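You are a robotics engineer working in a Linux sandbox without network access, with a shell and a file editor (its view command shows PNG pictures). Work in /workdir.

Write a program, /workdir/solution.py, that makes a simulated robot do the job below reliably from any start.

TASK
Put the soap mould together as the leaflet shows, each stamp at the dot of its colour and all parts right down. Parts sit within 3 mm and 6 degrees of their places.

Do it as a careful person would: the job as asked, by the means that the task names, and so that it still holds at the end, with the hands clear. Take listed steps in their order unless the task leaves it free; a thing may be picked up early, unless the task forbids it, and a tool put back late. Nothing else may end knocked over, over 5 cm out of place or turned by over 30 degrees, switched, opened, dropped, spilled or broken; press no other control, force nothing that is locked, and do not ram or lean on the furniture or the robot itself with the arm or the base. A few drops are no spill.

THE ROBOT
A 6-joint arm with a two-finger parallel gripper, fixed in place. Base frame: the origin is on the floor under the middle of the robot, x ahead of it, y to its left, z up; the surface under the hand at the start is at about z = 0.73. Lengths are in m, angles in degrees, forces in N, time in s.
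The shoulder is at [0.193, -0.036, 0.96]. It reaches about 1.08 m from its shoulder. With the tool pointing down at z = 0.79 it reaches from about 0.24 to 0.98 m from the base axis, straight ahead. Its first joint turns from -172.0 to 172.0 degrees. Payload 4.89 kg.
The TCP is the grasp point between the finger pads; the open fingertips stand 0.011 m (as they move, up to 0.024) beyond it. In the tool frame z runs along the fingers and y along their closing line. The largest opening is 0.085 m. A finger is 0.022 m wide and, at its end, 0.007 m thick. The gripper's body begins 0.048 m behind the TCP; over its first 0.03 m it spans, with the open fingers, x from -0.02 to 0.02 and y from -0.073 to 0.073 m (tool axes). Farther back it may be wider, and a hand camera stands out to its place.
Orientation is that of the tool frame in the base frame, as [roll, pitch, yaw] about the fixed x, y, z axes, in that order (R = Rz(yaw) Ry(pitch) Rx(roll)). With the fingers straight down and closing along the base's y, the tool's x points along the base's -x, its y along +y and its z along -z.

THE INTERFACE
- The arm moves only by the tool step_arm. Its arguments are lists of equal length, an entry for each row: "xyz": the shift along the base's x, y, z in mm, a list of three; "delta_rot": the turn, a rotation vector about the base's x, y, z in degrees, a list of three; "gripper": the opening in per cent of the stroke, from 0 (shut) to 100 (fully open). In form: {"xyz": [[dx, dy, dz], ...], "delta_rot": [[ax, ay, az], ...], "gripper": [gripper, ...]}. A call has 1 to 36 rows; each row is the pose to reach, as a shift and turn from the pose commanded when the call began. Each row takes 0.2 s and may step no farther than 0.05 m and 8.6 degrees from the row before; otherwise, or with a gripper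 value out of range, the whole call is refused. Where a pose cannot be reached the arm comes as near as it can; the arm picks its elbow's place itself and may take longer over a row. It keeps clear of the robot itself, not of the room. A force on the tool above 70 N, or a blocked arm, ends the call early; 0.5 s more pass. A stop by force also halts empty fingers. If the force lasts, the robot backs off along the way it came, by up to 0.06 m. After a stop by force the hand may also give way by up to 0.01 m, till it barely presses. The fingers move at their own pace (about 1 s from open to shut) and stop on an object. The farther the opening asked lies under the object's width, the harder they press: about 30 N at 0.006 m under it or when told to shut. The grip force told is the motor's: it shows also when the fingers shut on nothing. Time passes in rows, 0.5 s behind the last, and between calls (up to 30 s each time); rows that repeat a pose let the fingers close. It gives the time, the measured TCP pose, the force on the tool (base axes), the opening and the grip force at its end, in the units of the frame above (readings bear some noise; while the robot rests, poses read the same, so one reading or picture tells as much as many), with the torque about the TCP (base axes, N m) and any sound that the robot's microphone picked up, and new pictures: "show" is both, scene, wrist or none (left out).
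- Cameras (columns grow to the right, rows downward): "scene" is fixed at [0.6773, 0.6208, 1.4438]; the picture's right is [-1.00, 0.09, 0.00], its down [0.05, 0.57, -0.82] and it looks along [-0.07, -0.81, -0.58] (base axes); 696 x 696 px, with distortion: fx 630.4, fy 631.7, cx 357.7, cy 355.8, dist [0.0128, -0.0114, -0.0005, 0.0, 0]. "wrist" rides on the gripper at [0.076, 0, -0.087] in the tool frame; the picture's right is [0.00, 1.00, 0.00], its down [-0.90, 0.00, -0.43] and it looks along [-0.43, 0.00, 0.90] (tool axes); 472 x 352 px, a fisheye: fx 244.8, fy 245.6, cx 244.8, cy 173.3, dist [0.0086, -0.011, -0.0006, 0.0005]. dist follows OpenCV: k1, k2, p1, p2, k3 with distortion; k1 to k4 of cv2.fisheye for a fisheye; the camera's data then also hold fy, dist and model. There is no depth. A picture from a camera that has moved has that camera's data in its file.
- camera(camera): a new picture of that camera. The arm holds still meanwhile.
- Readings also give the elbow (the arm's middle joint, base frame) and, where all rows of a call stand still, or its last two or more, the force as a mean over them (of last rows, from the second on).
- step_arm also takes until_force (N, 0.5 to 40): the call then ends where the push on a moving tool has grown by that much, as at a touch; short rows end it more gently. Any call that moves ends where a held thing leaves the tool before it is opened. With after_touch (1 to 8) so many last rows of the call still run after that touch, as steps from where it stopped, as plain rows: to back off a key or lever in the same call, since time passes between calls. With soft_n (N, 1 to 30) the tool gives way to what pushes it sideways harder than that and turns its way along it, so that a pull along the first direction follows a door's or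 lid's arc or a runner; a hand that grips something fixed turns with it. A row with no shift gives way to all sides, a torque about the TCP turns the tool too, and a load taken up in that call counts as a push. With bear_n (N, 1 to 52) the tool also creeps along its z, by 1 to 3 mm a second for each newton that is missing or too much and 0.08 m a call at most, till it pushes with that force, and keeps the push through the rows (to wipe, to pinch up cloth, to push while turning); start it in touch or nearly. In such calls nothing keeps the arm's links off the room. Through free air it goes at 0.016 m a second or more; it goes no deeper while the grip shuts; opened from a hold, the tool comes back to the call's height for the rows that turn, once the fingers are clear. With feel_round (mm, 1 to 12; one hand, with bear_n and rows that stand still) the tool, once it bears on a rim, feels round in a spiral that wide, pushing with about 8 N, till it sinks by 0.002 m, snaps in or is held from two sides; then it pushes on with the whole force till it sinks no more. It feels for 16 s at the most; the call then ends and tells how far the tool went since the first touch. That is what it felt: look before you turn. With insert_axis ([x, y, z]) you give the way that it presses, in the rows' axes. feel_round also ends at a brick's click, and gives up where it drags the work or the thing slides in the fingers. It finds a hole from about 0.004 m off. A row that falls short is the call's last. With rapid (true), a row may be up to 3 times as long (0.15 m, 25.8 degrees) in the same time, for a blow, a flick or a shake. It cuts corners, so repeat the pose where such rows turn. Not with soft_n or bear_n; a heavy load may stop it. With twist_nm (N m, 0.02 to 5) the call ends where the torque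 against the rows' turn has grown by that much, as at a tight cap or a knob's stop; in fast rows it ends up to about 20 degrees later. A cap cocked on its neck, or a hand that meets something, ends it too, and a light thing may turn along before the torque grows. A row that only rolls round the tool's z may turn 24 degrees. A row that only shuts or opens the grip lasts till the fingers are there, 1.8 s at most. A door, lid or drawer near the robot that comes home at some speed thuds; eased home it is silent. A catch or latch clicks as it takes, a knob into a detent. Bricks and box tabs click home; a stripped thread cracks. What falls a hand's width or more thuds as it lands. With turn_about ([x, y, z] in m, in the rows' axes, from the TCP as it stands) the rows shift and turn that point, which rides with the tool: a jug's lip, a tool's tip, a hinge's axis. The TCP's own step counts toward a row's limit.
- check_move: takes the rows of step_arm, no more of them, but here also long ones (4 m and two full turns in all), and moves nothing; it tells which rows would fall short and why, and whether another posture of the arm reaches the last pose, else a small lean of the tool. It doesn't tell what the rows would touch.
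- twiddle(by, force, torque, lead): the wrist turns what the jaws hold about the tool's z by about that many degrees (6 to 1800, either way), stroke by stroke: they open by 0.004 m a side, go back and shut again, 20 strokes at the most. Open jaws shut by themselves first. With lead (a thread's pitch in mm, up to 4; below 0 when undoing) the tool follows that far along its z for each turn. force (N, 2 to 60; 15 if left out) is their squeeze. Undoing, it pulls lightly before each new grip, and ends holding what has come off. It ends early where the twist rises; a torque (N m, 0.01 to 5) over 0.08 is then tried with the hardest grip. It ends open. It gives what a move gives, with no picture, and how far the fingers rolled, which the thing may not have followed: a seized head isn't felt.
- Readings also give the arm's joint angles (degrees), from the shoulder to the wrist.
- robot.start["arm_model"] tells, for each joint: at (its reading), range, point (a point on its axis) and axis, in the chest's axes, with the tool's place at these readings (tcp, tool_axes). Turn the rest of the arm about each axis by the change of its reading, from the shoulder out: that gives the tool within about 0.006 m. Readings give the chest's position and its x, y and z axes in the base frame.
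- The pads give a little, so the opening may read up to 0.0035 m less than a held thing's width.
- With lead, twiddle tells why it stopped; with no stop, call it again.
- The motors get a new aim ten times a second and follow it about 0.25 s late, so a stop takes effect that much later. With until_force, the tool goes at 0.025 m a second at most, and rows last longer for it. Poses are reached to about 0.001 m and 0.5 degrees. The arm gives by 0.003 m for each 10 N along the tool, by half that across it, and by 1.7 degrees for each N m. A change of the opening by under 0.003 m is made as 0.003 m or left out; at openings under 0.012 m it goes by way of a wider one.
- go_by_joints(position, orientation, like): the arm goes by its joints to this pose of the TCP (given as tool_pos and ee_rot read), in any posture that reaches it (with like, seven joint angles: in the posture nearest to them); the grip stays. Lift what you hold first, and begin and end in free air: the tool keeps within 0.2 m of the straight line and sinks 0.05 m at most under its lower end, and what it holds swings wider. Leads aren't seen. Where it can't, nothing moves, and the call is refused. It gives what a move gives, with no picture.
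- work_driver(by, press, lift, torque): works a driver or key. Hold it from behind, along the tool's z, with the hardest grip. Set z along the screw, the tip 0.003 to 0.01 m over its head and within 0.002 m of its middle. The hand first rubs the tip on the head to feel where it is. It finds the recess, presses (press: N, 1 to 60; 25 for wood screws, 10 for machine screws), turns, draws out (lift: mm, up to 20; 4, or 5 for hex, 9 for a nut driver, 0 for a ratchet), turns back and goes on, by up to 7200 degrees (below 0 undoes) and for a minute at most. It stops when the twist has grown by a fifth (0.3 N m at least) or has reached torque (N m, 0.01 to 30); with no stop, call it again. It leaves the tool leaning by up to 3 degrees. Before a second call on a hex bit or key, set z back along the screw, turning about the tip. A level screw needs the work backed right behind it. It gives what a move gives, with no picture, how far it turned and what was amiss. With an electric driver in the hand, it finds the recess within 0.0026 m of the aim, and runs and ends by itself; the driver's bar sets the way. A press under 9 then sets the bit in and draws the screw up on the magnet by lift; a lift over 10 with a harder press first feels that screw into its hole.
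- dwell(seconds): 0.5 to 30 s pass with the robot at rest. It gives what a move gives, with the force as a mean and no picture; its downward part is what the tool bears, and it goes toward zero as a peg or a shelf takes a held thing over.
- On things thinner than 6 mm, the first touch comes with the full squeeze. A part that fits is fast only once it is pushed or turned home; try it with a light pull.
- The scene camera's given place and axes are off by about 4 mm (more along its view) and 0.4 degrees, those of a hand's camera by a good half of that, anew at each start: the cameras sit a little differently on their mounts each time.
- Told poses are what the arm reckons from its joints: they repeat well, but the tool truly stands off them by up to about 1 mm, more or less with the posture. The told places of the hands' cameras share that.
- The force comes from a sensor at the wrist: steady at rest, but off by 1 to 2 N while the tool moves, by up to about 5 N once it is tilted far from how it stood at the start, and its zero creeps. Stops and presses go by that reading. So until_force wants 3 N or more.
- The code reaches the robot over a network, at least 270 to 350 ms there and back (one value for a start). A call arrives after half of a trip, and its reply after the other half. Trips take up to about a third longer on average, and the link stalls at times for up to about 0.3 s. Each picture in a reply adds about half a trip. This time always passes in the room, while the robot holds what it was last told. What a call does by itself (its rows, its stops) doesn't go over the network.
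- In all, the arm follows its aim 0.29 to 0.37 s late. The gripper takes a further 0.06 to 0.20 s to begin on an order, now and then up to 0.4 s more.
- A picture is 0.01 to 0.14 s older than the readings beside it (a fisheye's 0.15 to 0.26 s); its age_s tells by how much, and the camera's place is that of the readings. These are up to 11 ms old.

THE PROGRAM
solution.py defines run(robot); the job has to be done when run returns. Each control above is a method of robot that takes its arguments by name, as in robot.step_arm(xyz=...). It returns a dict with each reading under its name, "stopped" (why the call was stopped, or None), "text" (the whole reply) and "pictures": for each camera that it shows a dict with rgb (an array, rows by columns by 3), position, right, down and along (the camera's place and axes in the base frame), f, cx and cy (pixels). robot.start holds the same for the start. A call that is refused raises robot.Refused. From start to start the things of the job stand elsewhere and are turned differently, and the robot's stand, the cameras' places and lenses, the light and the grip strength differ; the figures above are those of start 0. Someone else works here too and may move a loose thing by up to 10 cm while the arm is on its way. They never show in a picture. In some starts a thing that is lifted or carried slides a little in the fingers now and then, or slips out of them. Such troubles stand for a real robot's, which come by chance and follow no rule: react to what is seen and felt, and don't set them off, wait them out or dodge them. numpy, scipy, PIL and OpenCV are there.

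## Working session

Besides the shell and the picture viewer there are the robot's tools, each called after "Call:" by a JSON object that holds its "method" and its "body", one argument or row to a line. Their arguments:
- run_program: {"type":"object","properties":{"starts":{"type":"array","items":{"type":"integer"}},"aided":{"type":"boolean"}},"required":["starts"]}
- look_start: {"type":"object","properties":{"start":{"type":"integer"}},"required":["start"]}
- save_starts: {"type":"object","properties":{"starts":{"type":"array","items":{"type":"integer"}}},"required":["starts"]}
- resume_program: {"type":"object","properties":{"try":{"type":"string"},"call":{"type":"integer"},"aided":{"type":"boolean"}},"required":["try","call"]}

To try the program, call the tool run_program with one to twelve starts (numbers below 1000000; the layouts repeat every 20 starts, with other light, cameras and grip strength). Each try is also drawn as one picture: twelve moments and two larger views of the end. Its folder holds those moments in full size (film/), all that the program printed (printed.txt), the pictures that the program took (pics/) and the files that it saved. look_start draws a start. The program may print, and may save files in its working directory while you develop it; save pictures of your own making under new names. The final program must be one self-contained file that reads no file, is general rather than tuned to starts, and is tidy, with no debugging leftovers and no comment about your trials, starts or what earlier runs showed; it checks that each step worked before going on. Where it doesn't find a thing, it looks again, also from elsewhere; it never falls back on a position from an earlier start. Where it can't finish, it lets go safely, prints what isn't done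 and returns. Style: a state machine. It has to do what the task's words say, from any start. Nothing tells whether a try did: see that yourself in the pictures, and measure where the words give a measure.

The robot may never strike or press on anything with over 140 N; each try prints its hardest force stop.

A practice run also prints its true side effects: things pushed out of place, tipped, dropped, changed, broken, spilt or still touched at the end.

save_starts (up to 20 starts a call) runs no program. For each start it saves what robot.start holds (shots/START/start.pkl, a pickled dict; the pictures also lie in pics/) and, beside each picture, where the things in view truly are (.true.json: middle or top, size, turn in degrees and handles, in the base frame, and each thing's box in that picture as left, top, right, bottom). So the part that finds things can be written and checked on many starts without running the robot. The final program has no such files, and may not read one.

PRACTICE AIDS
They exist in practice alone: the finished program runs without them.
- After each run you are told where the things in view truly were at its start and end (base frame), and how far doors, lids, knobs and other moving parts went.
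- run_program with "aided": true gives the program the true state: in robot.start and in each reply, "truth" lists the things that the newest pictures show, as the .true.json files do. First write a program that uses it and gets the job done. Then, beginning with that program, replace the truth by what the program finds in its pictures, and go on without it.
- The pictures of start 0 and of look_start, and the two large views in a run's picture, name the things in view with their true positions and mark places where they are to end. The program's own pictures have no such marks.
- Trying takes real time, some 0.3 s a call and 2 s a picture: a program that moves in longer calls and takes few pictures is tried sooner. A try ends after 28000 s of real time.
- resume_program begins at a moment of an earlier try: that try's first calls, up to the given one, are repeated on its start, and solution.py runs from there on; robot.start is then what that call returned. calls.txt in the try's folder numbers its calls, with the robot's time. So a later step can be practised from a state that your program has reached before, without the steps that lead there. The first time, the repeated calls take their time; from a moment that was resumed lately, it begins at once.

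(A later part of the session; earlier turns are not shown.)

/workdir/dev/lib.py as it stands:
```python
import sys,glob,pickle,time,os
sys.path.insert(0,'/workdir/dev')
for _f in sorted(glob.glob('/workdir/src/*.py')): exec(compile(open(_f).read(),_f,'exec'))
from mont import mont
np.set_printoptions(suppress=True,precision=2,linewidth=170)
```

```bash
cd /workdir && cat src/c_sight.py
```

```text
# ---------------------------------------------------------------- seeing

@dataclass(eq=False)
class Thing:
    shape: Shape
    colour: str
    pose: np.ndarray

    @property
    def centre(self):
        return apply(self.pose, self.shape.centre)

    @property
    def heart(self):
        """The middle of its coloured surface."""
        return apply(self.pose, self.shape.skin.mean(0))

    @property
    def name(self):
        return name_of(self.shape, self.colour)

    def at(self, place):
        return Thing(self.shape, self.colour, place)

    def is_a(self, shape, colour):
        return self.shape is shape and self.colour == colour


# Tints against the grey table top, as log(red / green) and log(green / blue): each colour runs
# from its pale look under glare to its deep look in shade, with a spread to either side.
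TINTS = {
    "table": ((-0.015, 0.0), (0.0, -0.005), 0.018),
    "white": ((0.025, 0.055), (0.03, 0.12), 0.02),
    "board": ((-0.04, 0.115), (-0.11, 0.27), 0.022),
    "bed": ((0.2, 0.14), (0.42, 0.41), 0.024),
    "wood": ((0.18, 0.23), (0.35, 0.58), 0.024),
    "yellow": ((0.06, 0.45), (0.42, 2.2), 0.1),
    "green": ((-0.3, 0.25), (-0.8, 0.65), 0.06),
    "purple": ((0.13, -0.22), (0.38, -0.62), 0.05),
    "pink": ((0.13, -0.08), (0.52, -0.09), 0.03),
    "red": ((0.55, 0.04), (1.3, 0.22), 0.07),
}


def tint(rgb, grey):
    return -np.diff(np.log((rgb + 4.0) / (grey + 4.0)))


class Camera:
    """What is learnt about the hand camera: its place on its mount and its colour cast."""

    def __init__(self):
        self.mount = np.eye(4)
        self.balance(np.full(3, 128.0), doubt=0.05)

    def balance(self, grey, doubt=0.0):
        """Tabulates the chance of each colour for every pixel value, given the table's grey."""
        rgb = grid(box(*[(0, 256)] * 3), 4).astype(np.float32)
        tints, noise = tint(rgb, grey), np.hypot(1.3 / (rgb.min(1) + 4), doubt)
        odds = {}
        for colour, (pale, deep, spread) in TINTS.items():
            run = np.subtract(deep, pale)
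            nearest = pale + np.clip((tints - pale) @ run / (run @ run), 0, 1)[:, None] * run
            width = np.hypot(spread, noise)
            odds[colour] = np.exp(-0.5 * np.sum((tints - nearest) ** 2, 1) / width ** 2) * 0.03 / width
        glaring = rgb[:, 1] > min(1.55 * grey[1], 235)
        odds["white"] += odds["table"] * glaring
        odds["table"] *= ~glaring
        total = sum(odds.values()) + np.where(rgb.max(1) < 0.25 * grey[1], 1, 0.003)
        self.grey = grey
        self.tables = {colour: np.float16(odd / total).reshape(64, 64, 64) for colour, odd in odds.items()}

    def chance(self, colour, rgb):
        return self.tables[colour][tuple(np.moveaxis(rgb.astype(np.uint8) >> 2, -1, 0))].astype(np.float32)


def blend(picture, pixels, method=cv2.INTER_LINEAR):
    """The picture's values at a two-dimensional array of pixels."""
    return cv2.remap(picture, pixels.astype(np.float32), None, method, borderMode=cv2.BORDER_REPLICATE)


@dataclass
class Match:
    """Edge samples of a thing as one picture bears them out."""
    rows: np.ndarray        # which of the shape's edge samples they are
    points: np.ndarray
    pull: np.ndarray        # how their pixels move across the edge with them
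    offsets: np.ndarray     # how many pixels off the picture has them
    weights: np.ndarray     # how clearly it shows them
    lengths: np.ndarray     # how much of an edge each one stands for

    @property
    def borne_out(self):
        return np.minimum(3 * self.weights, 1) * np.exp(-(self.offsets / 0.9) ** 2)


class View:
    """One picture of the hand camera."""

    def __init__(self, picture, tool, opening, camera):
        axes = Rotation.from_matrix(np.array([picture[k] for k in ("right", "down", "along")]).T)
        self.told = pose(np.array(picture["position"]) * 1000, axes.as_matrix())
        self.camera, self.rgb = camera, picture["rgb"]
        self.focus = np.array([picture["f"], picture["fy"]])
        self.middle = np.array([picture["cx"], picture["cy"]])
        self.bend = np.r_[picture["dist"][3::-1], 1]
        usable = np.zeros(self.rgb.shape[:2], np.uint8)
        cv2.circle(usable, (self.rgb.shape[1] // 2, self.rgb.shape[0] // 2), int(1.06 * picture["f"]), 1, -1)
        for part in finger_boxes(opening):
            pixels = self.pixels(apply(inverse(self.pose) @ tool, corners(part)))
            cv2.fillConvexPoly(usable, cv2.convexHull(pixels.round().astype(np.int32)), 0)
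        self.usable = cv2.erode(usable, np.ones((7, 7)), borderValue=0) > 0

    @property
    def pose(self):
        return self.told @ self.camera.mount

    def pixels(self, local):
        radius = np.hypot(local[..., 0], local[..., 1]) + 1e-9
        angle = np.arctan2(radius, local[..., 2])
        scale = angle * np.polyval(self.bend, angle ** 2) / radius
        return local[..., :2] * scale[..., None] * self.focus + self.middle

    def locate(self, points):
        """The pixel rows and columns of points, and whether the picture covers them."""
        return self.locate_local(apply(inverse(self.pose), points))

    def locate_local(self, local):
        pixels = self.pixels(local).round().astype(int)
        rows, columns = (np.clip(pixels[..., 1 - a], 0, self.usable.shape[a] - 1) for a in (0, 1))
        return rows, columns, self.usable[rows, columns] & (local[..., 2] > 0)

    def colours(self, points):
        """The pixel values at those of the points that the picture covers."""
        rows, columns, seen = self.locate(points)
        return self.rgb[rows[seen], columns[seen]]

    def shows(self, points, things):
        """Which points are in the picture and not behind one of the things."""
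        seen = self.locate(points)[2]
        for thing in things:
            back = inverse(thing.pose)
            local, eye = apply(back, points), apply(back, self.pose[:3, 3])
            near = np.flatnonzero(seen & screened(local, eye, thing.shape.bounds[None]))
            seen[near] = ~screened(local[near], eye, thing.shape.boxes)
        return seen

    def paint(self, mask, thing):
        """Fills the thing's silhouette in a mask."""
        to_camera = inverse(self.pose) @ thing.pose
        for solid in thing.shape.solids:
            cuts = np.linspace(*solid[:, 0], int((solid[1, 0] - solid[0, 0]) / 40) + 2)
            for span in zip(cuts, cuts[1:]):
                local = apply(to_camera, corners(np.c_[span, solid[:, 1:]]))
                if local[:, 2].min() > 0:
                    cv2.fillConvexPoly(mask, cv2.convexHull(np.int32(self.pixels(local).round())), 1)

    def leave_out(self, thing):
        mask = np.zeros(self.usable.shape, np.uint8)
        self.paint(mask, thing)
        self.usable &= cv2.dilate(mask, np.ones((9, 9))) == 0

    def colour_share(self, thing, others):
        """How much of the thing's visible surface has its colour, and how many samples tell so."""
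        points = apply(thing.pose, thing.shape.skin)
        seen = self.shows(points, [thing, *others])
        facing = abs(np.sum(unit(self.pose[:3, 3] - points) @ thing.pose[:3, :3] * thing.shape.normals, 1))[seen]
        matching = self.camera.chance(thing.colour, self.colours(points[seen])) > 0.2
        return facing @ matching / max(facing.sum(), 1), facing.sum()

    def match(self, thing, reach, others):
        """Looks for the thing's edges within reach pixels of where they should be.

        Far searches go by the colour's border, near ones by contrast.
        """
        to_camera = inverse(self.pose) @ thing.pose
        edges = thing.shape.edges(inverse(to_camera)[:3, 3])
        keep = self.shows(apply(thing.pose, edges[0] + 0.3 * edges[2]), others) & (edges[3] | (reach < 4))
        points, along, outward, outline, numbers = (column[keep] for column in edges)
        if not len(points):
            return Match(np.flatnonzero(keep), *np.zeros((2, 0, 3)), *np.zeros((3, 0)))
        local = apply(to_camera, points)
        pixels = self.pixels(local)
        slopes = np.stack([self.pixels(local + axis / 100) - pixels for axis in to_camera[:3, :3].T], -1) * 100
        tangent = np.einsum("nij,nj->ni", slopes, along)
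        lengths = np.minimum(np.linalg.norm(tangent, axis=1) * thing.shape.spacing / 3, 2)
        tangent = unit(tangent)
        normal = tangent[:, ::-1] * (1, -1)
        normal *= np.where(np.einsum("ni,nij,nj->n", normal, slopes, outward) < 0, -1, 1)[:, None]

        steps = np.arange(-reach - 2.5, reach + 2.6, 0.5)
        across = pixels[:, None] + steps[:, None] * normal[:, None]
        profile = np.mean([blend(self.rgb, across + k * tangent[:, None], cv2.INTER_CUBIC)
                           for k in (-1, 0, 1)], 0)
        mine = self.camera.chance(thing.colour, profile)
        free = blend(self.usable.view(np.uint8), across, cv2.INTER_NEAREST)
        if reach >= 4:
            strength = np.maximum(-ndimage.gaussian_filter1d(mine, 2.5, 1, order=1, mode="nearest"), 0) * 7
            fitting = free
        else:
            contrast = np.linalg.norm(ndimage.gaussian_filter1d(profile, 1.2, 1, order=1, mode="nearest"), axis=2)
            strength = (contrast - 1.5) / 6
            inner, outer = np.roll(mine, 3, 1), np.roll(mine, -3, 1)
            fitting = free * (0.25 + np.where(outline[:, None], inner * (1 - 0.7 * outer), 1))
        before, here, after = strength[:, 4:-6], strength[:, 5:-5], strength[:, 6:-4]
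        peaks = (here >= before) & (here > after) & (here > 0)
        merit = peaks * np.sqrt(abs(here)) * (fitting * np.exp(-0.5 * (steps / reach) ** 2))[:, 5:-5]
        best = np.arange(len(merit)), merit.argmax(1)
        curve = np.minimum(before[best] - 2 * here[best] + after[best], -1e-6)
        offsets = steps[5:-5][best[1]] + np.clip((before[best] - after[best]) / curve / 4, -0.5, 0.5)
        weights = np.clip(here[best], 0, 1) * (merit[best] > 0)

        apart = ~crowded(pixels, normal, outline, numbers)
        pull = np.einsum("ni,nij->nj", normal, slopes) @ thing.pose[:3, :3].T
        return Match(*(column[apart] for column in (
            np.flatnonzero(keep), apply(thing.pose, points), pull, offsets, weights, lengths)))


def crowded(pixels, normals, outline, numbers):
    """Which edge samples lie too near another edge to be told from it; of two outlines the outer counts."""
    pairs = cKDTree(pixels).query_pairs(3.8, output_type="ndarray")
    one, other = np.vstack([pairs, pairs[:, ::-1]]).T
    covered = (outline[other] & (np.sum(normals[one] * normals[other], 1) > 0.7)
               & (np.sum(normals[one] * (pixels[other] - pixels[one]), 1) > 0.05))
    lost = (numbers[one] != numbers[other]) & (covered | ~outline[one])
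    return np.isin(np.arange(len(pixels)), one[lost])


FREE = (20, 20, 20, 15, 15, 15)
LEVEL = (20, 20, 0.001, 0.001, 0.001, 15)
SOFT_PADS = (0.2, 0.5, 0.2, 0.7, 0.2, 0.7)
BETWEEN_PADS = (0.2, 0.1, 2, 0.1, 2, 0.1)
SLIDES, SWINGS = (0, 2, 4, 6, 9, 12), (0, -5, 5, -11, 11)   # mm, degrees: how a held part may have moved
FAR_TO_NEAR = (12, 8, 6, 4, 3, 2, 1.5)
NEAR = (5, 3, 2, 1.5)


def leverage(frame, match):
    """How the pixels of edge points move with a shift and turn about the frame's axes."""
    pull = match.pull @ frame[:3, :3]
    return np.c_[pull, np.cross(apply(inverse(frame), match.points), pull)]


def align(group, views, others=(), reaches=FAR_TO_NEAR, slack=FREE, frame=None, calibrate=False):
    """Moves a group of things as one till their edges meet those in the views.

    The slack tells how far (mm, degrees) they may be off along and about the frame's axes.
    With calibrate, the camera's place on its mount is corrected as well.
    """
    frame = pose(group[0].centre, group[0].pose[:3, :3]) if frame is None else frame
    stiffness = np.r_[slack[:3], np.radians(slack[3:]), [3] * 3, [0.01] * 3][:12 if calibrate else 6] ** -2.0
    gone = np.zeros(len(stiffness))
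    for reach in reaches:
        rows = []
        for view, thing in itertools.product(views, group):
            match = view.match(thing, reach, [t for t in (*group, *others) if t is not thing])
            mount = [-leverage(view.pose, match)] if calibrate else []
            rows.append(np.column_stack([leverage(frame, match), *mount, match.offsets,
                                         match.weights * match.lengths]))
        rows = np.vstack(rows)
        slopes, offsets, step = rows[:, :-2], rows[:, -2], np.zeros(len(gone))
        for tolerance in (1.0, 0.5, 0.3, 0.25, 0.25):
            weights = rows[:, -1] / (1 + ((offsets - slopes @ step) / (tolerance * reach)) ** 2)
            weights *= min(1, 3 / reach) ** 2
            step = np.linalg.solve((slopes.T * weights) @ slopes + np.diag(stiffness),
                                   (slopes.T * weights) @ offsets - stiffness * gone)
        gone += step
        motion = frame @ from_twist(step[:6]) @ inverse(frame)
        frame = motion @ frame
        for thing in group:
            thing.pose = motion @ thing.pose
        if calibrate:
            views[0].camera.mount = views[0].camera.mount @ from_twist(step[6:])


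def edge_share(thing, views, others):
    """The share of the thing's edges that the views bear out, and how many samples tell so."""
    matches = [view.match(thing, 1.5, others) for view in views]
    length = sum(match.lengths.sum() for match in matches)
    return sum(match.borne_out @ match.lengths for match in matches) / max(length, 1), length


def colour_share(thing, views, others):
    """The share of the thing's surface that has its colour in the views, and how many samples tell so."""
    shares, counts = np.reshape([view.colour_share(thing, others) for view in views], (-1, 2)).T
    return shares @ counts / max(counts.sum(), 10), counts.sum()


def best_fit(thing, places, views, others, slack, frame=None):
    """Fits the thing closely from each of the places; gives the best share of edges borne out, and that pose."""
    fits = [thing.at(place) for place in places]
    for fit in fits:
        align([fit], views, others, (2, 2, 1.5), slack, frame)
    return max(((edge_share(fit, views, others)[0], fit.pose) for fit in fits), key=lambda fit: fit[0])


def traced(thing, view, others):
    """The thing's shape with only those edges that the view shows clearly, each just where it is seen.

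    Fitted to a later view from the same place, it tells how the thing has moved, free of the shape's errors.
    """
    back = inverse(thing.pose)
    match = view.match(thing, 2, others)
    seen = match.points + match.pull * (match.offsets / np.sum(match.pull ** 2, 1))[:, None]
    clear = match.weights > 0.3
    edges = [column[match.rows[clear]] for column in thing.shape.edges(apply(back, view.pose[:3, 3]))]
    shape = copy.copy(thing.shape)
    shape.edges = lambda eye: (apply(back, seen[clear]), *edges[1:])
    return shape




def motion_evidence(before, after, view, others):
    """How clearly the view shows that traced edges have moved so; positive where it is beyond doubt.

    Only edges count that the motion would shift in the picture, and a greater motion needs more of them.
    """
    old, new = (view.match(thing, 1.5, others) for thing in (before, after))
    _, were, are = np.intersect1d(old.rows, new.rows, return_indices=True)
    shifted, found = np.ones(len(old.rows)), np.zeros(len(old.rows))
    shifted[were] = abs(np.sum(new.pull[are] * (new.points[are] - old.points[were]), 1)) > 1.3
    found[were] = new.borne_out[are]
    size = np.linalg.norm(after.centre - before.centre) + gap_between(before.pose, after.pose)[1]
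    return (old.lengths * shifted) @ (found - 1.6 * old.borne_out - 0.1) - 2.5 - 0.25 * size


def motion_in_hand(seen, pads, slants, view, others):
    """How traced edges have slid down or swung between the pads, as a motion in the base frame."""
    seen = seen.at(seen.pose)
    align([seen], [view], others, (2, 2, 1.5), SOFT_PADS, pads)
    hanging = pads @ turn("y", np.degrees(np.arctan2(-pads[2, 0], -pads[2, 2])))
    fits = [seen.at(hanging @ shift(z=slide) @ turn("y", swing) @ inverse(hanging)
                    @ pads @ turn("x", slant) @ inverse(pads) @ seen.pose)
            for slide, swing, slant in itertools.product(SLIDES, SWINGS, slants)]
    for fit in fits:
        align([fit], [view], others, (2, 2, 1.5), BETWEEN_PADS, hanging)
    evidence = [motion_evidence(seen, fit, view, others) for fit in fits]
    if DEBUG and max(evidence) > -1.5: print('   HELD' if max(evidence) > 0 else '   held', round(max(evidence), 1), (to_twist(inverse(pads) @ fits[np.argmax(evidence)].pose @ inverse(seen.pose) @ pads) * [1, 1, 1, 57, 57, 57]).round(1))
    return fits[np.argmax(evidence)].pose @ inverse(seen.pose) if max(evidence) > 0 else np.eye(4)
```

```bash
cd /workdir && cat src/d_arm.py && cat dev/off.py dev/t_72.py dev/ed.py
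```

```text
# ---------------------------------------------------------------- the arm

DOWN = turn("y", 180)


def tip_reach(opening):
    """How far the fingertips stand beyond the TCP; they swing forward as the jaws close."""
    return np.sqrt(57.5 ** 2 - (opening / 2 - 5.7) ** 2) - 33.0


def finger_boxes(opening, closed=None):
    """Boxes in the tool frame round the gripper, or round all that it sweeps while closing so far."""
    closed = opening if closed is None else closed
    inner, outer, tip, drawn_back = closed / 2, opening / 2, tip_reach(closed), tip_reach(opening)
    fingers = [box(width, (side * inner, side * (outer + thickness)), (drawn_back - back, tip - front))
               for width, thickness, front, back in ((22, 8, 0, 7), (22, 15, 6, 38), (36, 31, 38, 60))
               for side in (1, -1)]
    return np.array(fingers + [box(40, 2 * max(outer + 31, 62), (-95, tip - 62)), box(76, 86, (-160, -68))])


def hand_boxes(opening, closed=None, approach=0.0):
    """The gripper with its camera and its plug, drawn out backward by the length of an approach."""
    boxes = np.vstack([finger_boxes(opening, closed),
                       [box((38, 90), 30, (-135, -79)), box((-70, -38), 38, (-170, -100))]])
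    boxes[:, 0, 2] -= approach
    return boxes


def lowest(poses, boxes):
    return apply_each(poses, corners(boxes))[..., 2].min(1)


@dataclass
class Hand:
    """The gripper at an opening, with what it holds, in the tool frame."""
    opening: float
    load: Thing = None

    def least(self, measure, tools):
        """For each tool pose, the lesser of a measure of the gripper's boxes and of its load's."""
        values = measure(tools, hand_boxes(self.opening))
        return np.minimum(values, measure(tools @ self.load.pose, self.load.shape.solids)) if self.load else values


class Kinematics:
    """Closed-form model of the arm with the elbow up, its lengths taken from the robot's own data."""

    def __init__(self, start):
        model = start["arm_model"]
        points = np.array(model["point"]) * 1000
        side = np.array(model["axis"][1])
        self.base = np.array(start["chest position"]) * 1000 + points[0]
        self.upper, self.fore = (np.linalg.norm(np.cross(points[j] - points[i], side))
                                 for i, j in ((1, 3), (3, 4)))
        self.offset = (points[5] - points[0]) @ side
        self.link = abs((points[6] - points[5]) @ np.array(model["axis"][5]))
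        self.hand = (np.array(model["tcp"]) * 1000 - points[5]) @ np.array(model["axis"][6])
        limits = np.delete(np.array(model["range"]), 2, 0) + [4, -4]
        limits[0, 0], limits[2, 0], limits[4] = -106, 14, (25, 155)    # clear of its own body, never stretched out
        self.limits = np.radians(limits)

    def _plane(self, first):
        zero = np.zeros_like(first)
        return (np.stack([np.cos(first), np.sin(first), zero], -1),
                np.stack([-np.sin(first), np.cos(first), zero], -1))

    def solve(self, tools):
        """Joint angles for tool poses, and whether each pose is within reach."""
        across, axis = tools[..., :3, 0], tools[..., :3, 2]
        wrist = tools[..., :3, 3] - self.hand * axis - self.base
        radius = np.maximum(np.hypot(wrist[..., 0], wrist[..., 1]), self.offset)
        first = np.arctan2(wrist[..., 1], wrist[..., 0]) - np.arcsin(self.offset / radius)
        out, side = self._plane(first)
        link = unit(np.cross(axis, side))
        end = wrist - self.link * link
        far, high = np.sum(end * out, -1), end[..., 2]
        bend = np.arccos(np.clip((far ** 2 + high ** 2 - self.upper ** 2 - self.fore ** 2)
                                 / (2 * self.upper * self.fore), -1, 1))
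        second = np.arctan2(far, high) - np.arctan2(self.fore * np.sin(bend),
                                                    self.upper + self.fore * np.cos(bend))
        fourth = second + bend - np.arctan2(-link[..., 2], np.sum(link * out, -1))
        fifth = np.arccos(np.clip(np.sum(axis * side, -1), -1, 1))
        sixth = np.arctan2(np.sum(np.cross(across, link) * axis, -1), -np.sum(link * across, -1))
        joints = np.stack([first, second, bend, fourth, fifth, sixth], -1)
        within = np.all((joints > self.limits[:, 0]) & (joints < self.limits[:, 1]), -1)
        return joints, within & (far > 200)

    def reaches(self, tools):
        return self.solve(np.asarray(tools))[1]

    def _chain(self, joints):
        out, side = self._plane(joints[:, 0])
        _, second, bend, fourth, fifth, _ = joints.T[..., None]

        def leaning(angle):
            return np.sin(angle) * out + np.cos(angle) * UP

        elbow = self.base + self.upper * leaning(second)
        end = elbow + self.fore * leaning(second + bend)
        link = leaning(second + bend - fourth + np.pi / 2)
        axis = np.sin(fifth) * np.cross(side, link) + np.cos(fifth) * side
        return elbow, end, end + self.offset * side, link, axis

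    def tools(self, joints):
        _, _, knee, link, axis = self._chain(joints)
        across = -link * np.cos(joints[:, 5:]) - np.cross(axis, link) * np.sin(joints[:, 5:])
        tools = np.tile(np.eye(4), (len(joints), 1, 1))
        tools[:, :3] = np.stack([across, np.cross(axis, across), axis,
                                 knee + self.link * link + self.hand * axis], -1)
        return tools

    def balls(self, tools):
        """For each tool pose the centres of balls that enclose the forearm and the wrist, and their radii."""
        elbow, end, knee, link, axis = self._chain(self.solve(tools)[0])
        wrist = knee + self.link * link
        centres = np.stack([*np.linspace(elbow, end, 7), (end + knee) / 2, knee, knee - 20 * link,
                            wrist, wrist + 50 * axis, wrist + 95 * axis], 1)
        return centres, np.r_[np.full(10, 58.0), 52, 48, 44]

    def swing(self, start, end, bow=0.0):
        """Close-set poses from start to end as the joints would move, at an even slope and bowed inward."""
        first, last = self.solve(np.array([start, end]))[0]
        count = int(max(gap_between(start, end)[0] / 15, np.degrees(abs(last - first).max()) / 3, bow / 5)) + 1
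        shares = np.arange(1, count + 1) / count
        tools = self.tools(first + shares[:, None] * (last - first))
        tools[:, 2, 3] = start[2, 3] + shares * (end[2, 3] - start[2, 3])
        tools = moved(tools, self.inward(tools) * bow * np.sin(np.pi * shares)[:, None])
        tools[-1] = end
        return tools

    def inward(self, tools):
        return unit((self.base - tools[..., :3, 3]) * (1, 1, 0))


def straight(start, end, step):
    """Poses on the straight way to the end, so many mm apart; a degree counts as 5.5 mm."""
    twist = to_twist(inverse(start) @ end)
    length = max(np.linalg.norm(twist[:3]), np.degrees(np.linalg.norm(twist[3:])) * 5.5)
    count = int(length / step) + 1
    return [start @ from_twist(twist * (i + 1) / count) for i in range(count)]


class Arm:
    """Moves the tool along given poses, always reckoning from its latest readings."""

    def __init__(self, robot):
        self.robot = robot
        self.model = Kinematics(robot.start)
        self._read(robot.start)
        self.jaws = 85.0

    def _read(self, reply):
        rotation = Rotation.from_euler("xyz", reply["ee_rot"], degrees=True).as_matrix()
        self.tool = pose(np.array(reply["tool_pos"]) * 1000, rotation)
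        self.opening = reply["opening"] * 1000
        self.stopped = reply.get("stopped")

    def _step(self, rows, **options):
        turns = Rotation.from_matrix(rows[:, :3, :3] @ self.tool[:3, :3].T)
        self._read(self.robot.step_arm(xyz=(rows[:, :3, 3] - self.tool[:3, 3]).tolist(),
                                       delta_rot=turns.as_rotvec(degrees=True).tolist(),
                                       gripper=[self.jaws / 0.85] * len(rows), **options))

    def run(self, rows, **options):
        """Steps through the poses; says whether the last one was reached without a stop."""
        rows = [row for last, goal in zip([self.tool, *rows], rows) for row in straight(last, goal, 41)]
        for start in range(0, len(rows), 36):
            chunk = np.array(rows[start:start + 36])
            self._step(chunk, **options)
            distance, angle = gap_between(self.tool, chunk[-1])
            if self.stopped or distance > 5 or angle > 3:
                return False
        return True

    def go(self, target, step=20.0, **options):
        return self.run(straight(self.tool, target, step), **options)

    def follow(self, path):
        """Goes along close-set poses in the longest rows that are allowed."""
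        rows, last = [], self.tool
        for here, ahead in zip(path, [*path[1:], None]):
            if ahead is None or np.any(np.array(gap_between(last, ahead)) > (40, 7.2)):
                rows.append(here)
                last = here
        return self.run(rows)

    def set_jaws(self, opening):
        self.jaws = float(np.clip(opening, 0, 85))
        self._step(np.array([self.tool] * 2))


"""job_at(run,call): a Job restored offline from a log"""
exec(open('/workdir/dev/logs.py').read())
import os,time
_logs={}
def log(run):
    if run not in _logs: _logs.clear(); _logs[run]=read(run)
    return _logs[run]
def job_at(run,call):
    L=log(run); snap=L[call+1][3]
    class R: start=L[0]; Refused=RuntimeError
    job=Job(R()); st=[c for c in L[1:call+1] if c[0]=='step_arm'][-1]; job.arm._read(st[2]); job.arm.jaws=st[1]['gripper'][-1]*.85
    job.camera.mount=snap['mount']; job.camera.balance(snap['grey'])
    fn=f'/workdir/runs/{run}/table2.pkl'; fn=fn if os.path.exists(fn) else fn.replace('table2','table')
    job.table=Table.__new__(Table); job.table.__dict__=pickle.load(open(fn,'rb')); job.frame=job.table.frame
    T=things_of(snap); job.bed=T[0]; k=min(i for i,t in enumerate(T) if t.colour=='board')
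    job.boards=[t for t in T if t.colour=='board']; job.loose=[t for t in T[k:] if t.colour!='board']
    last=[t for t in L[-2][3]['things'] if t[0]=='stamp']; B=L[-2][3]['things'][0][2]
    job.seats=leaflet([t[1] for t in sorted(last,key=lambda t:(inverse(B)@t[2])[0,3])])
    for t in T[1:k]: min((s for s in job.seats if t.is_a(s.shape,s.colour)),key=lambda s:s.misfit(t,job.bed)[0]).part=t
    job.part=next((t for t,r in zip(T,snap['things']) if r[3]),None)
    if snap['held'] is not None: job.held=job.part.at(snap['held'])
    return job
def lean(P): return round(np.degrees(np.arccos(np.clip(-P[2,2],-1,1))))
def tell(job,p):
    job.part=p; t0=time.time(); m=job.planner().first_move(p)
    print(p.name,p.centre.round(),'up',p.pose[2,:3].round(1),'yaw',round(heading(p.pose)),*(['NONE takes',[len(g.costs) for g in job.planner().takes(p)]] if not m else [round(m.cost,1),'seat' if m.seat else 'TABLE',lean(p.pose@m.grasp),lean(m.target@m.grasp),'grasp at',m.grasp[:3,3].round(),'w',m.width,'slant',m.slant,'to',m.target[:3,3].round(),m.target[2,:3].round()]),'%.1fs'%(time.time()-t0))
    return m
exec(open('dev/off.py').read())
run='020_start72'; L=log(run); job=job_at(run,131); p=job.part; O=job.others
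ns=pics(L,132,142); print(ns); V=[view_of(L,n,job.camera) for n in ns]
print('prior',p.centre,p.pose[2,:3],truth_of(L,ns[0],p))
for k in (2,3,4):
    v=V[:k]; q=p.at(p.pose); align([q],v,O,(8,6,*NEAR),ABOUT_THERE); print(k,'aligned',q.centre,q.pose[2,:3],credit(q,v,O))
    q2=q.at(q.pose); align([q2],v,O,NEAR); print('   free',q2.centre,q2.pose[2,:3],credit(q2,v,O))
    l=righted(q,q.pose[:3,2],v,O); print('   level',l.centre,credit(l,v,O),support_gap(l,O))
    t=best_twin(l,v,O); print('   twin',t.centre,t.pose[2,:3],credit(t,v,O))
    t2=best_twin(q,v,O); print('   twin of own',t2.centre,t2.pose[2,:3],credit(t2,v,O))
mont([around(resid(x,v,O),v,x,3) for x in (l,q2) for v in V],4)
def sub(p,*pairs):
    s=open(p).read()
    for a,b in pairs:
        assert a in s,(p,a[:60]); s=s.replace(a,b)
    open(p,'w').write(s)
def between(p,a,b,new):
    s=open(p).read(); i=s.index(a); j=s.index(b,i) if b else len(s); open(p,'w').write(s[:i]+new+s[j:])
```

```bash
cd /workdir && cp -r src dev/src_ctx9 && cat dev/logs.py | head -70 && head -60 runs/020_start60/log.txt | cut -c1-220
```

```text
exec(open('/workdir/dev/lib.py').read())
BYNAME={k.name:s for s,k in KINDS.items()}
def read(run):
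    d=f'/workdir/{run}' if run.startswith('fake') else f'/workdir/runs/{run}'; L=[]
    for fn in sorted(glob.glob(d+'/log*.pkl'),key=lambda s:(len(s),s)):
        f=open(fn,'rb')
        while True:
            try: L.append(pickle.load(f))
            except Exception: break
    return L   # L[0]=start, L[n]=call n
def things_of(snap): return [Thing(BYNAME[n],c,P.copy()) for n,c,P,_ in snap['things']]
def camera_of(snap):
    c=Camera(); c.mount=snap['mount']; c.balance(snap['grey']); return c
def view_of(L,n,cam=None):
    name,k,o,snap=L[n]; p=dict(o['pictures']['wrist']); p['rgb']=cv2.imdecode(p['rgb'],1)
    return View(p,snap['tool'],snap['opening'],cam or camera_of(snap))
def pics(L,a=1,b=None): return [n for n in range(a,b or len(L)) if L[n][0]=='camera']
def draw(things,v,sc=2,im=None,col=(0,255,255)):
    if im is None: im=cv2.resize(v.rgb,None,fx=sc,fy=sc,interpolation=cv2.INTER_CUBIC)
    for t in things:
        e=t.shape.edges(apply(inverse(t.pose),v.pose[:3,3])); P=apply(t.pose,e[0])
        if not len(P): continue
        P=P[v.shows(apply(t.pose,e[0]+.3*e[2]),[o for o in things if o is not t])]
        for p in v.pixels(apply(inverse(v.pose),P)):
            q=np.round((p+.5)*sc-.5).astype(int); im[q[1],q[0]]=col
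    return im
def scene(L,n):
    snap=L[n][3]; T=things_of(snap)
    if snap.get('held') is not None:
        for t,r in zip(T,snap['things']):
            if r[3]: t.pose=snap['tool']@snap['held']
    return T
def show(L,ns,cols=2,sc=1.5,over=True,nxt=1,crop=None):
    ims=[]
    for n in ns:
        v=view_of(L,n); m=min(n+nxt,len(L)-2); T=things_of(L[m][3]); snap=L[m][3]
        if snap.get('held') is not None:
            for t,r in zip(T,snap['things']):
                if r[3]: t.pose=L[n][3]['tool']@snap['held']
        im=draw(T if over else [],v,sc)
        if crop: im=im[int(crop[1]*sc):int(crop[3]*sc),int(crop[0]*sc):int(crop[2]*sc)]
        ims.append(np.ascontiguousarray(im))
    mont(ims,cols,labels=ns)
def resid(thing,v,others,sc=3,reach=1.5,im=None):
    """green: borne out; red: not"""
    if im is None: im=cv2.resize(v.rgb,None,fx=sc,fy=sc,interpolation=cv2.INTER_CUBIC)
    m=v.match(thing,reach,others); P,off,w,ln=m.points,m.offsets,m.weights,m.lengths
    for p,o,ww,l in zip(v.pixels(apply(inverse(v.pose),P)),off,w,ln):
        q=np.round((p+.5)*sc-.5).astype(int); good=min(3*ww,1)*np.exp(-(o/.9)**2)
        cv2.circle(im,tuple(map(int,q)),1,(0,255,0) if good>.5 else (255,0,0) if ww>.15 else (0,0,255),-1)
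    return im
def around(im,v,thing,sc,pad=12):
    p=v.pixels(apply(inverse(v.pose)@thing.pose,thing.shape.skin)); a=np.maximum(p.min(0)-pad,0)*sc; b=(p.max(0)+pad)*sc
    return np.ascontiguousarray(im[int(a[1]):int(b[1]),int(a[0]):int(b[0])])
def tool_of(o): return pose(np.array(o['tool_pos'])*1000,Rotation.from_euler('xyz',o['ee_rot'],degrees=True).as_matrix())
def aims(L):
    """(n, aim before, rows, tool after) per step call; aim is rebuilt as the program does"""
    aim=tool_of(L[0]); out=[]
    for n in range(1,len(L)-1):
        name,k,o,s=L[n]
        if name!='step_arm': continue
        if s.get('aim') is not None: aim=s['aim']
        rows=[pose(aim[:3,3]+d,Rotation.from_rotvec(r,degrees=True).as_matrix()@aim[:3,:3]) for d,r in zip(k['xyz'],k['delta_rot'])]; T=tool_of(o)
        out.append((n,aim,rows,T)); d,a=gap_between(T,rows[-1]); aim=T if o['stopped'] or d>8 or a>4 else rows[-1]
    return out
TN={'stamp':'soap stamp','long wall':'long mould','short wall':'short mould','divider':'divider','yoke':'yoke','pin':'pin','mould bed':'bed'}
def truth_of(L,n,thing):
    c=[t for t in L[n][2].get('truth',[]) if TN[KINDS[thing.shape].name] in t['name']]
    if not c: return None
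    return min(c,key=lambda t:np.linalg.norm(np.array(t['centre'])*1000-thing.centre))
 > find_bed call 0 pic 0 t 0 cpu 1 
   bed 0.87
 > calibrate call 2 pic 1 t 3 cpu 1 
   cal [0.72 0.62 0.68] 1.0 [-0.13 -2.71  0.41] [111. 114. 115.]
 > survey call 8 pic 4 t 21 cpu 2 
   bed 0.71 [-0.2 -0.1 -0.1]
    long wall wood 7978 0.71 credit 0.76 fresh 0.82 [747.36 -66.5  764.06] [0. 0. 1.] 5
    long wall wood 7978 0.61 credit 0.76 fresh 0.82 [747.36 -66.5  764.06] [0. 0. 1.] 5
    long wall wood 7978 0.64 credit 0.76 fresh 0.82 [747.36 -66.5  764.06] [0. 0. 1.] 5
    long wall wood 3987 0.51 credit 0.73 fresh 0.59 [860.23  -6.65 761.35] [-0.06  0.08  1.  ] 5
    long wall wood 3987 0.6 credit 0.73 fresh 0.59 [860.23  -6.65 761.35] [-0.06  0.08  1.  ] 5
    long wall wood 3987 0.59 credit 0.73 fresh 0.6 [860.24  -6.62 761.29] [-0.06  0.08  1.  ] 4
    stamp purple 591 0.86 credit 0.75 fresh 0.96 [ 204.19 -550.41  747.09] [ 0.02 -0.    1.  ] 5
    stamp purple 591 0.89 credit 0.76 fresh 0.96 [ 204.17 -550.41  747.09] [-0.02  0.    1.  ] 5
    stamp purple 591 0.68 credit 0.07 fresh 0.75 [ 207.08 -548.24  747.69] [-0.86  0.09  0.51] 5
    stamp purple 591 0.82 credit 0.75 fresh 0.96 [ 204.18 -550.42  747.07] [-0.02  0.    1.  ] 5
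    stamp green 547 0.76 credit 0.71 fresh 0.95 [ 286.09 -340.84  745.99] [ 0.19 -0.4   0.9 ] 5
    stamp green 547 0.81 credit 0.72 fresh 0.96 [ 286.34 -340.75  745.56] [-0.19  0.4   0.9 ] 5
    stamp green 547 0.65 credit 0.69 fresh 0.96 [ 287.01 -340.48  745.57] [-0.2   0.4   0.89] 5
    stamp green 547 0.83 credit 0.71 fresh 0.95 [ 286.09 -340.84  745.99] [-0.19  0.4   0.9 ] 5
    stamp yellow 590 0.89 credit 0.76 fresh 0.99 [ 295.77 -458.44  747.96] [0.02 0.01 1.  ] 5
    stamp yellow 590 0.87 credit 0.76 fresh 0.99 [ 295.76 -458.44  747.96] [-0.01 -0.01  1.  ] 5
    stamp yellow 590 0.71 credit 0.18 fresh 0.75 [ 301.46 -455.84  758.86] [-0.99  0.11 -0.05] 5
    stamp yellow 590 0.89 credit 0.76 fresh 0.99 [ 295.76 -458.44  747.95] [-0.02 -0.01  1.  ] 5
    stamp yellow 590 0.79 credit 0.76 fresh 0.99 [ 295.77 -458.43  747.96] [0.02 0.01 1.  ] 5
    stamp pink 631 0.76 credit 0.73 fresh 0.94 [ 146.91 -456.79  747.87] [ 0.04 -0.05  1.  ] 4
    stamp pink 631 0.82 credit 0.73 fresh 0.94 [ 146.98 -456.9   747.92] [ 0.04 -0.04  1.  ] 4
    stamp pink 631 0.83 credit 0.73 fresh 0.94 [ 146.93 -456.83  747.88] [-0.04  0.04  1.  ] 4
    stamp pink 631 0.74 credit 0.12 fresh 0.93 [ 146.4  -454.48  749.13] [-0.55  0.57  0.61] 4
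    short wall wood 405 0.73 credit 0.81 fresh 0.76 [ 676.1  -116.17  763.29] [ 0.01 -0.01  1.  ] 5
    short wall wood 405 0.74 credit 0.81 fresh 0.76 [ 676.1  -116.17  763.29] [ 0.01 -0.01  1.  ] 5
    short wall wood 405 0.71 credit 0.81 fresh 0.76 [ 676.1  -116.17  763.29] [-0.01  0.01  1.  ] 5
    short wall wood 405 0.57 credit 0.21 fresh 0.57 [ 684.12 -108.21  751.5 ] [-0.13  0.99 -0.06] 5
    short wall wood 347 0.58 credit 0.75 fresh 0.54 [ 733.08 -341.74  750.53] [-0.01  0.    1.  ] 3
    short wall wood 347 0.62 credit 0.75 fresh 0.54 [ 733.08 -341.74  750.54] [ 0.01 -0.    1.  ] 3
    short wall wood 347 0.54 credit 0.25 fresh 0.48 [ 735.05 -344.92  745.1 ] [-0.48 -0.1   0.87] 3
    short wall wood 347 0.47 credit 0.22 fresh 0.41 [ 744.35 -337.57  763.31] [ 0.12  0.99 -0.08] 3
    yoke yellow 540 0.63 credit 0.51 fresh 0.7 [ 823.8  -217.71  753.69] [0.12 0.14 0.98] 5
    yoke yellow 540 0.68 credit 0.53 fresh 0.7 [ 823.58 -217.65  753.74] [-0.11 -0.14  0.98] 5
    yoke yellow 540 0.67 credit 0.53 fresh 0.7 [ 823.57 -217.65  753.72] [-0.11 -0.14  0.98] 5
    yoke yellow 540 0.57 credit 0.34 fresh 0.5 [ 816.58 -217.84  774.39] [ 0.53 -0.13 -0.84] 5
    yoke yellow 324 0.82 credit 0.63 fresh 0.84 [ 506.7  -147.53  746.21] [ 0.02 -0.01  1.  ] 5
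    yoke yellow 324 0.8 credit 0.63 fresh 0.83 [ 506.64 -147.52  746.2 ] [ 0.02 -0.01  1.  ] 5
    yoke yellow 324 0.79 credit 0.63 fresh 0.84 [ 506.65 -147.52  746.21] [ 0.02 -0.01  1.  ] 5
    yoke yellow 324 0.65 credit 0.4 fresh 0.66 [ 507.67 -147.88  768.13] [-0.08 -0.01 -1.  ] 5
    yoke yellow 324 0.64 credit 0.4 fresh 0.66 [ 507.67 -147.88  768.13] [ 0.08  0.01 -1.  ] 5
   found 2 17
 > choose call 32 pic 16 t 65 cpu 22 
   costs [2.3 2.8 2.4 2.7]
 > inspect call 32 pic 16 t 65 cpu 24 purple stamp
   route [ 212.   -804.79  956.87] [ 236.97 -611.04  836.24] -16.0 -15.0 78 0 [] [0 1 2] [-86.  61.  23.  73.  99. -10. -83.  36.  87. 112.  99.  -7.]
inspect: no free way
 > recover call 32 pic 16 t 65 cpu 24 purple stamp
 > survey call 32 pic 16 t 65 cpu 24 purple stamp
   route [ 212.   -804.79  956.87] [ 158.3  -623.81  968.99] -16.0 -15.0 69 0 [] [0 1 2] [-86.  61.  23.  73.  99. -10. -93.  21.  91. 112.  90.  -3.]
survey: no free way
 > recover call 32 pic 16 t 65 cpu 24 
 > survey call 32 pic 16 t 65 cpu 24 
   route [ 212.   -804.79  956.87] [  91.38 -755.27  956.43] -16.0 -15.0 70 0 [] [0 1 2] [-86.  61.  23.  73.  99. -10. -97.  48.  46.  80.  92.  -7.]
survey: no free way
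```

```bash
cd /workdir && cat src/e_kit.py && cat dev/eps.py dev/mk_insp.py dev/hook.py; ls -la dev/*.pkl | head -30
```

```text
# ---------------------------------------------------------------- the kit

TABLE_Z = 730.0
STAND, FLIPPED, ON_X, ON_Y = np.eye(4), turn("x", 180), turn("y", 90), turn("x", 90)
ON_EITHER_X, ON_EITHER_Y = (ON_X, ON_X.T), (ON_Y, ON_Y.T)
HALF_TURNS = (STAND, turn("z", 180))


def about(height, rotation):
    """A turn about a point on the z axis."""
    return shift(z=height) @ rotation @ shift(z=-height)


@dataclass
class Kind:
    name: str
    rests: tuple = (STAND,)        # the ways it may be found lying
    twins: tuple = ()              # turns that leave it looking nearly the same
    stands: tuple = ()             # the ways it may be set down on the table
    grips: tuple = ()              # blocks of it that the jaws may take, and across which axis
    symmetries: tuple = HALF_TURNS
    entry: float = 0.0             # how deep it goes into its seat
    berth: tuple = (0, 0, 0)       # how far it keeps aside, off its neighbours, till it is nearly there
    weight: float = 0.2


KINDS = {
    BED: Kind("mould bed"),
    STAMP_BOARD: Kind("stamp board"),
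    WALL_BOARD: Kind("wall board"),
    STAMP: Kind("stamp", (STAND, ON_X, ON_Y), [about(9.25, FLIPPED)],
                (STAND, *ON_EITHER_X, FLIPPED), [(STAMP.solids[0], 1), (STAMP.solids[0], 0)],
                entry=5),
    LONG_WALL: Kind("long wall", (STAND, ON_Y), [about(22.5, turn(axis, 180)) for axis in "xyz"],
                    (STAND, *ON_EITHER_X, *ON_EITHER_Y), [(LONG_WALL.bounds, 1), (LONG_WALL.bounds, 2)],
                    symmetries=(STAND,), entry=5, berth=(0, -2, 0), weight=1.5),
    SHORT_WALL: Kind("short wall", (STAND, ON_X, ON_Y), [about(20, FLIPPED)],
                     (STAND, *ON_EITHER_Y, *ON_EITHER_X), [(SHORT_WALL.bounds, axis) for axis in range(3)],
                     entry=40),
    DIVIDER: Kind("divider", (STAND, ON_X, ON_Y, FLIPPED), (), ON_EITHER_X,
                  [(box(4, 24, (20, 56)), 0), (DIVIDER.solids[0], 0),
                   (DIVIDER.solids[0], 1), (DIVIDER.solids[2], 1)], entry=40),
    YOKE: Kind("yoke", (STAND, ON_X, ON_Y, FLIPPED), (), (STAND, *ON_EITHER_Y, *ON_EITHER_X),
               [(YOKE.solids[0], 0), (YOKE.solids[0], 2)], entry=22, weight=1.0),
    PIN: Kind("pin", (STAND, ON_Y), (), (ON_Y,),
              [(box(16.8, 10, (53.5, 69)), 0), (box(5.6, 7, (25, 53)), 0), (box(6, 6, (0, 71)), 2)],
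              symmetries=[turn("z", angle) for angle in range(0, 360, 30)], entry=53.5),
}
STAMP_COLOURS = ("purple", "green", "yellow", "pink")
KIT = [(LONG_WALL, "wood", 2), *((STAMP, colour, 1) for colour in STAMP_COLOURS),
       (SHORT_WALL, "wood", 2), (YOKE, "yellow", 2), (PIN, "red", 4), (DIVIDER, "white", 3)]
RACK_PLACES = ([(DIVIDER, shift(x, 50, 12)) for x in (-65, 0, 65)]
               + [(PIN, shift(x, 130, 12)) for x in (-81, -27, 27, 81)])


def name_of(shape, colour):
    return (colour + " " if shape is STAMP else "") + KINDS[shape].name


@dataclass(eq=False)
class Seat:
    """A part's place on the bed, and the step of the leaflet that fills it."""
    step: int
    shape: Shape
    colour: str
    place: np.ndarray
    part: Thing = None
    doubts: int = 0
    askew: bool = False

    @property
    def name(self):
        return name_of(self.shape, self.colour)

    def poses(self, bed):
        return bed.pose @ self.place @ np.array(KINDS[self.shape].symmetries)

    def nearest(self, part, bed):
        """The pose in this seat that is turned least from the part's."""
        return min(self.poses(bed), key=lambda place: gap_between(part.pose, place)[1])

    def misfit(self, part, bed):
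        """How far the part is from this seat: aside (mm), too high at its worst corner (mm), turned (degrees)."""
        place = self.nearest(part, bed)
        offsets = apply(part.pose, corners(self.shape.bounds)) - apply(place, corners(self.shape.bounds))
        tilt = np.degrees(np.arccos(min(part.pose[2, 2], 1)))
        return np.array([np.linalg.norm(offsets.mean(0)[:2]), offsets[:, 2].max(),
                         tilt if self.shape is PIN else gap_between(part.pose, place)[1]])


def leaflet(dots):
    """The seats in the leaflet's order, given the colours of the dots along the bed."""
    wall_top = GROOVE_FLOOR + LONG_WALL.size[2]
    steps = [
        [(STAMP, colour, shift(x, 0, GROOVE_FLOOR)) for x, colour in zip(POCKETS, dots)],
        [(LONG_WALL, "wood", turn("z", angle) @ shift(0, -GROOVE_Y, GROOVE_FLOOR)) for angle in (180, 0)],
        [(PIN, "red", shift(x, y, wall_top - KINDS[PIN].entry))
         for y in (GROOVE_Y, -GROOVE_Y) for x in (-HOLE_X, HOLE_X)],
        [(SHORT_WALL, "wood", shift(x, 0, BED_TOP)) for x in (-END_X, END_X)],
        [(DIVIDER, "white", shift(x, 0, BED_TOP)) for x in SLOTS],
        [(YOKE, "yellow", shift(x, 0, wall_top - KINDS[YOKE].entry)) for x in (-END_X, END_X)],
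    ]
    return [Seat(number, *seat) for number, step in enumerate(steps) for seat in step]
exec(open('/workdir/dev/logs.py').read())
def mk(c,cam):
    p=dict(c[2]['pictures']['wrist']); p['rgb']=cv2.imdecode(p['rgb'],1)
    return View(p,c[3]['tool'],c[3]['opening'],cam)
def episodes(pat='015',state=None,name=None,half=None):
    fns=sorted(glob.glob(f'/workdir/dev/insp_{pat}*.pkl'))
    for fn in fns if half is None else fns[half::2]:
        cam=None
        for ep in pickle.load(open(fn,'rb')):
            if state and ep['state'] not in state: continue
            T=things_of(ep['before']); w=[r[3] for r in ep['before']['things']]
            ep['part']=T[w.index(True)] if True in w else None
            if name and (not ep['part'] or KINDS[ep['part'].shape].name not in name): continue
            cam=cam or camera_of(ep['pics'][0][3]); ep['views']=[mk(c,cam) for c in ep['pics']]
            ep['others']=[t for t in T if t is not ep['part']]; ep['bed']=T[0]; ep['mould']=T[:min(i for i,t in enumerate(T) if t.colour=='board')]
            ep['truth']=ep['part'] and truth_of([ep['pics'][-1]],0,ep['part']); ep['tag']=f"{ep['run'][-2:]} {ep['a']}"
            yield ep
"""collects inspect and verify episodes"""
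exec(open('dev/logs.py').read())
import sys,os
for run in sorted(r for r in os.listdir('runs') if r[:3] in sys.argv[1].split(',') and os.path.exists(f'runs/{r}/log0.pkl')):
    L=read(run); out=[]; ep=None
    marks=[(l.split()[1],int(l.split()[3])) for l in open(f'runs/{run}/log.txt') if l.startswith(' >')]
    for (st,a),(_,b) in zip(marks,marks[1:]+[('',len(L)-2)]):
        if st in('inspect','verify','final_check'):
            ns=pics(L,a+1,min(b+1,len(L)-1))
            if ns: out.append(dict(run=run,state=st,a=a,b=b,nums=ns,pics=[L[n] for n in ns],before=L[a+1][3],after=L[min(b+1,len(L)-1)][3]))
    pickle.dump(out,open(f'dev/insp_{run}.pkl','wb')); print(run,len(out))


import resource, pickle, time, traceback
DEBUG = True
np.set_printoptions(suppress=True, precision=2, linewidth=170)
_print = print; _said = set()
_log = open('log.txt', 'w')
def print(*a):
    t = ' '.join(map(str, a)); _log.write(t + '\n'); _log.flush()
    if not t.startswith(' ') and (len(_said) < 6 or t.startswith(('end', 'The', 'Not'))) and t not in _said: _said.add(t); _print(t[:110])
class Spy:
    def __init__(s, robot):
        s.r = robot; s.start = robot.start; s.Refused = robot.Refused; s.f = open('log0.pkl', 'wb'); s.chunk = 0; s.n = 0; s.tabled = False; s.pics = 0; s.clock = 0
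        pickle.dump(robot.start, s.f)
    def __getattr__(s, name):
        def call(**k):
            o = getattr(s.r, name)(**k); s.n += 1; c = dict(o); s.clock = o.get('clock', s.clock); j = s.job
            if o.get('pictures'):
                s.pics += 1
                c['pictures'] = {n: dict(p, rgb=cv2.imencode('.png', p['rgb'])[1]) for n, p in o['pictures'].items()}
            if j.table and not s.tabled: s.tabled = True; pickle.dump(j.table.__dict__, open('table.pkl', 'wb'))
            snap = dict(things=[(KINDS[t.shape].name, t.colour, t.pose.copy(), t is j.part) for t in j.mould + j.boards + j.loose], held=j.held and j.held.pose.copy(),
                        mount=j.camera.mount, grey=j.camera.grey, state=s.state, tool=j.arm.tool, opening=j.arm.opening, move=j.move and (j.move.grasp, j.move.width, j.move.target, j.move.seat and j.seats.index(j.move.seat)))
            if s.f.tell() > 30e6: s.f.close(); s.chunk += 1; s.f = open(f'log{s.chunk}.pkl', 'wb')
            pickle.dump((name, k, c, snap), s.f); s.f.flush()
            return o
        return call
def run(robot):
    spy = Spy(robot); job = spy.job = Job(spy)
    def wrap(name):
        f = getattr(job, name)
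        def g():
            spy.state = name
            if name == STOP or spy.clock > CAP: raise SystemExit
            print(' >', name, 'call', spy.n, 'pic', spy.pics, 't', round(spy.clock), 'cpu', round(time.process_time()), job.part.name if job.part else '')
            return f()
        g.__name__ = name; setattr(job, name, g)
    for name in STATES.split(): wrap(name)
    try: job.run()
    except SystemExit: pass
    except Exception: print(traceback.format_exc()[-150:]); _log.write(traceback.format_exc())
    print('end calls', spy.n, 'pics', spy.pics, 't', round(spy.clock), 'cpu', round(time.process_time()), 'loose', len(job.loose), 'setbacks', job.setbacks, 'MB', resource.getrusage(0).ru_maxrss // 1024)
    pickle.dump(('end', {}, {}, dict(things=[(KINDS[t.shape].name, t.colour, t.pose.copy(), False) for t in job.mould + job.boards + job.loose])), spy.f); spy.f.close()
CAP = 2700
STATES = 'find_bed calibrate survey choose inspect shove pick lift carry set_down line_up insert verify final_check refind_bed recover finish'
-rw-r--r-- 1 agent agent   476523 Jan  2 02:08 dev/colours.pkl
-rw-r--r-- 1 agent agent    45677 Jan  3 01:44 dev/grips.pkl
-rw-r--r-- 1 agent agent   128464 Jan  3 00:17 dev/hold_res0.pkl
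-rw-r--r-- 1 agent agent   103192 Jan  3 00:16 dev/hold_res1.pkl
-rw-r--r-- 1 agent agent 24885478 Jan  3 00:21 dev/insp_015_start31.pkl
-rw-r--r-- 1 agent agent 28726583 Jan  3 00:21 dev/insp_015_start32.pkl
-rw-r--r-- 1 agent agent  7027051 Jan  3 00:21 dev/insp_015_start33.pkl
-rw-r--r-- 1 agent agent 27546875 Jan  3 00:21 dev/insp_015_start37.pkl
-rw-r--r-- 1 agent agent 29928985 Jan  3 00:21 dev/insp_015_start38.pkl
-rw-r--r-- 1 agent agent 32652037 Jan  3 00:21 dev/insp_015_start39.pkl
-rw-r--r-- 1 agent agent 24091129 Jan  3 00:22 dev/insp_015_start43.pkl
-rw-r--r-- 1 agent agent 23098581 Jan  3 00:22 dev/insp_015_start46.pkl
-rw-r--r-- 1 agent agent 28975816 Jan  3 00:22 dev/insp_015_start49.pkl
-rw-r--r-- 1 agent agent     7175 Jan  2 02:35 dev/layouts.pkl
-rw-r--r-- 1 agent agent     1418 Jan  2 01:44 dev/mounts.pkl
-rw-r--r-- 1 agent agent     7792 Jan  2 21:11 dev/wallfits.pkl
```

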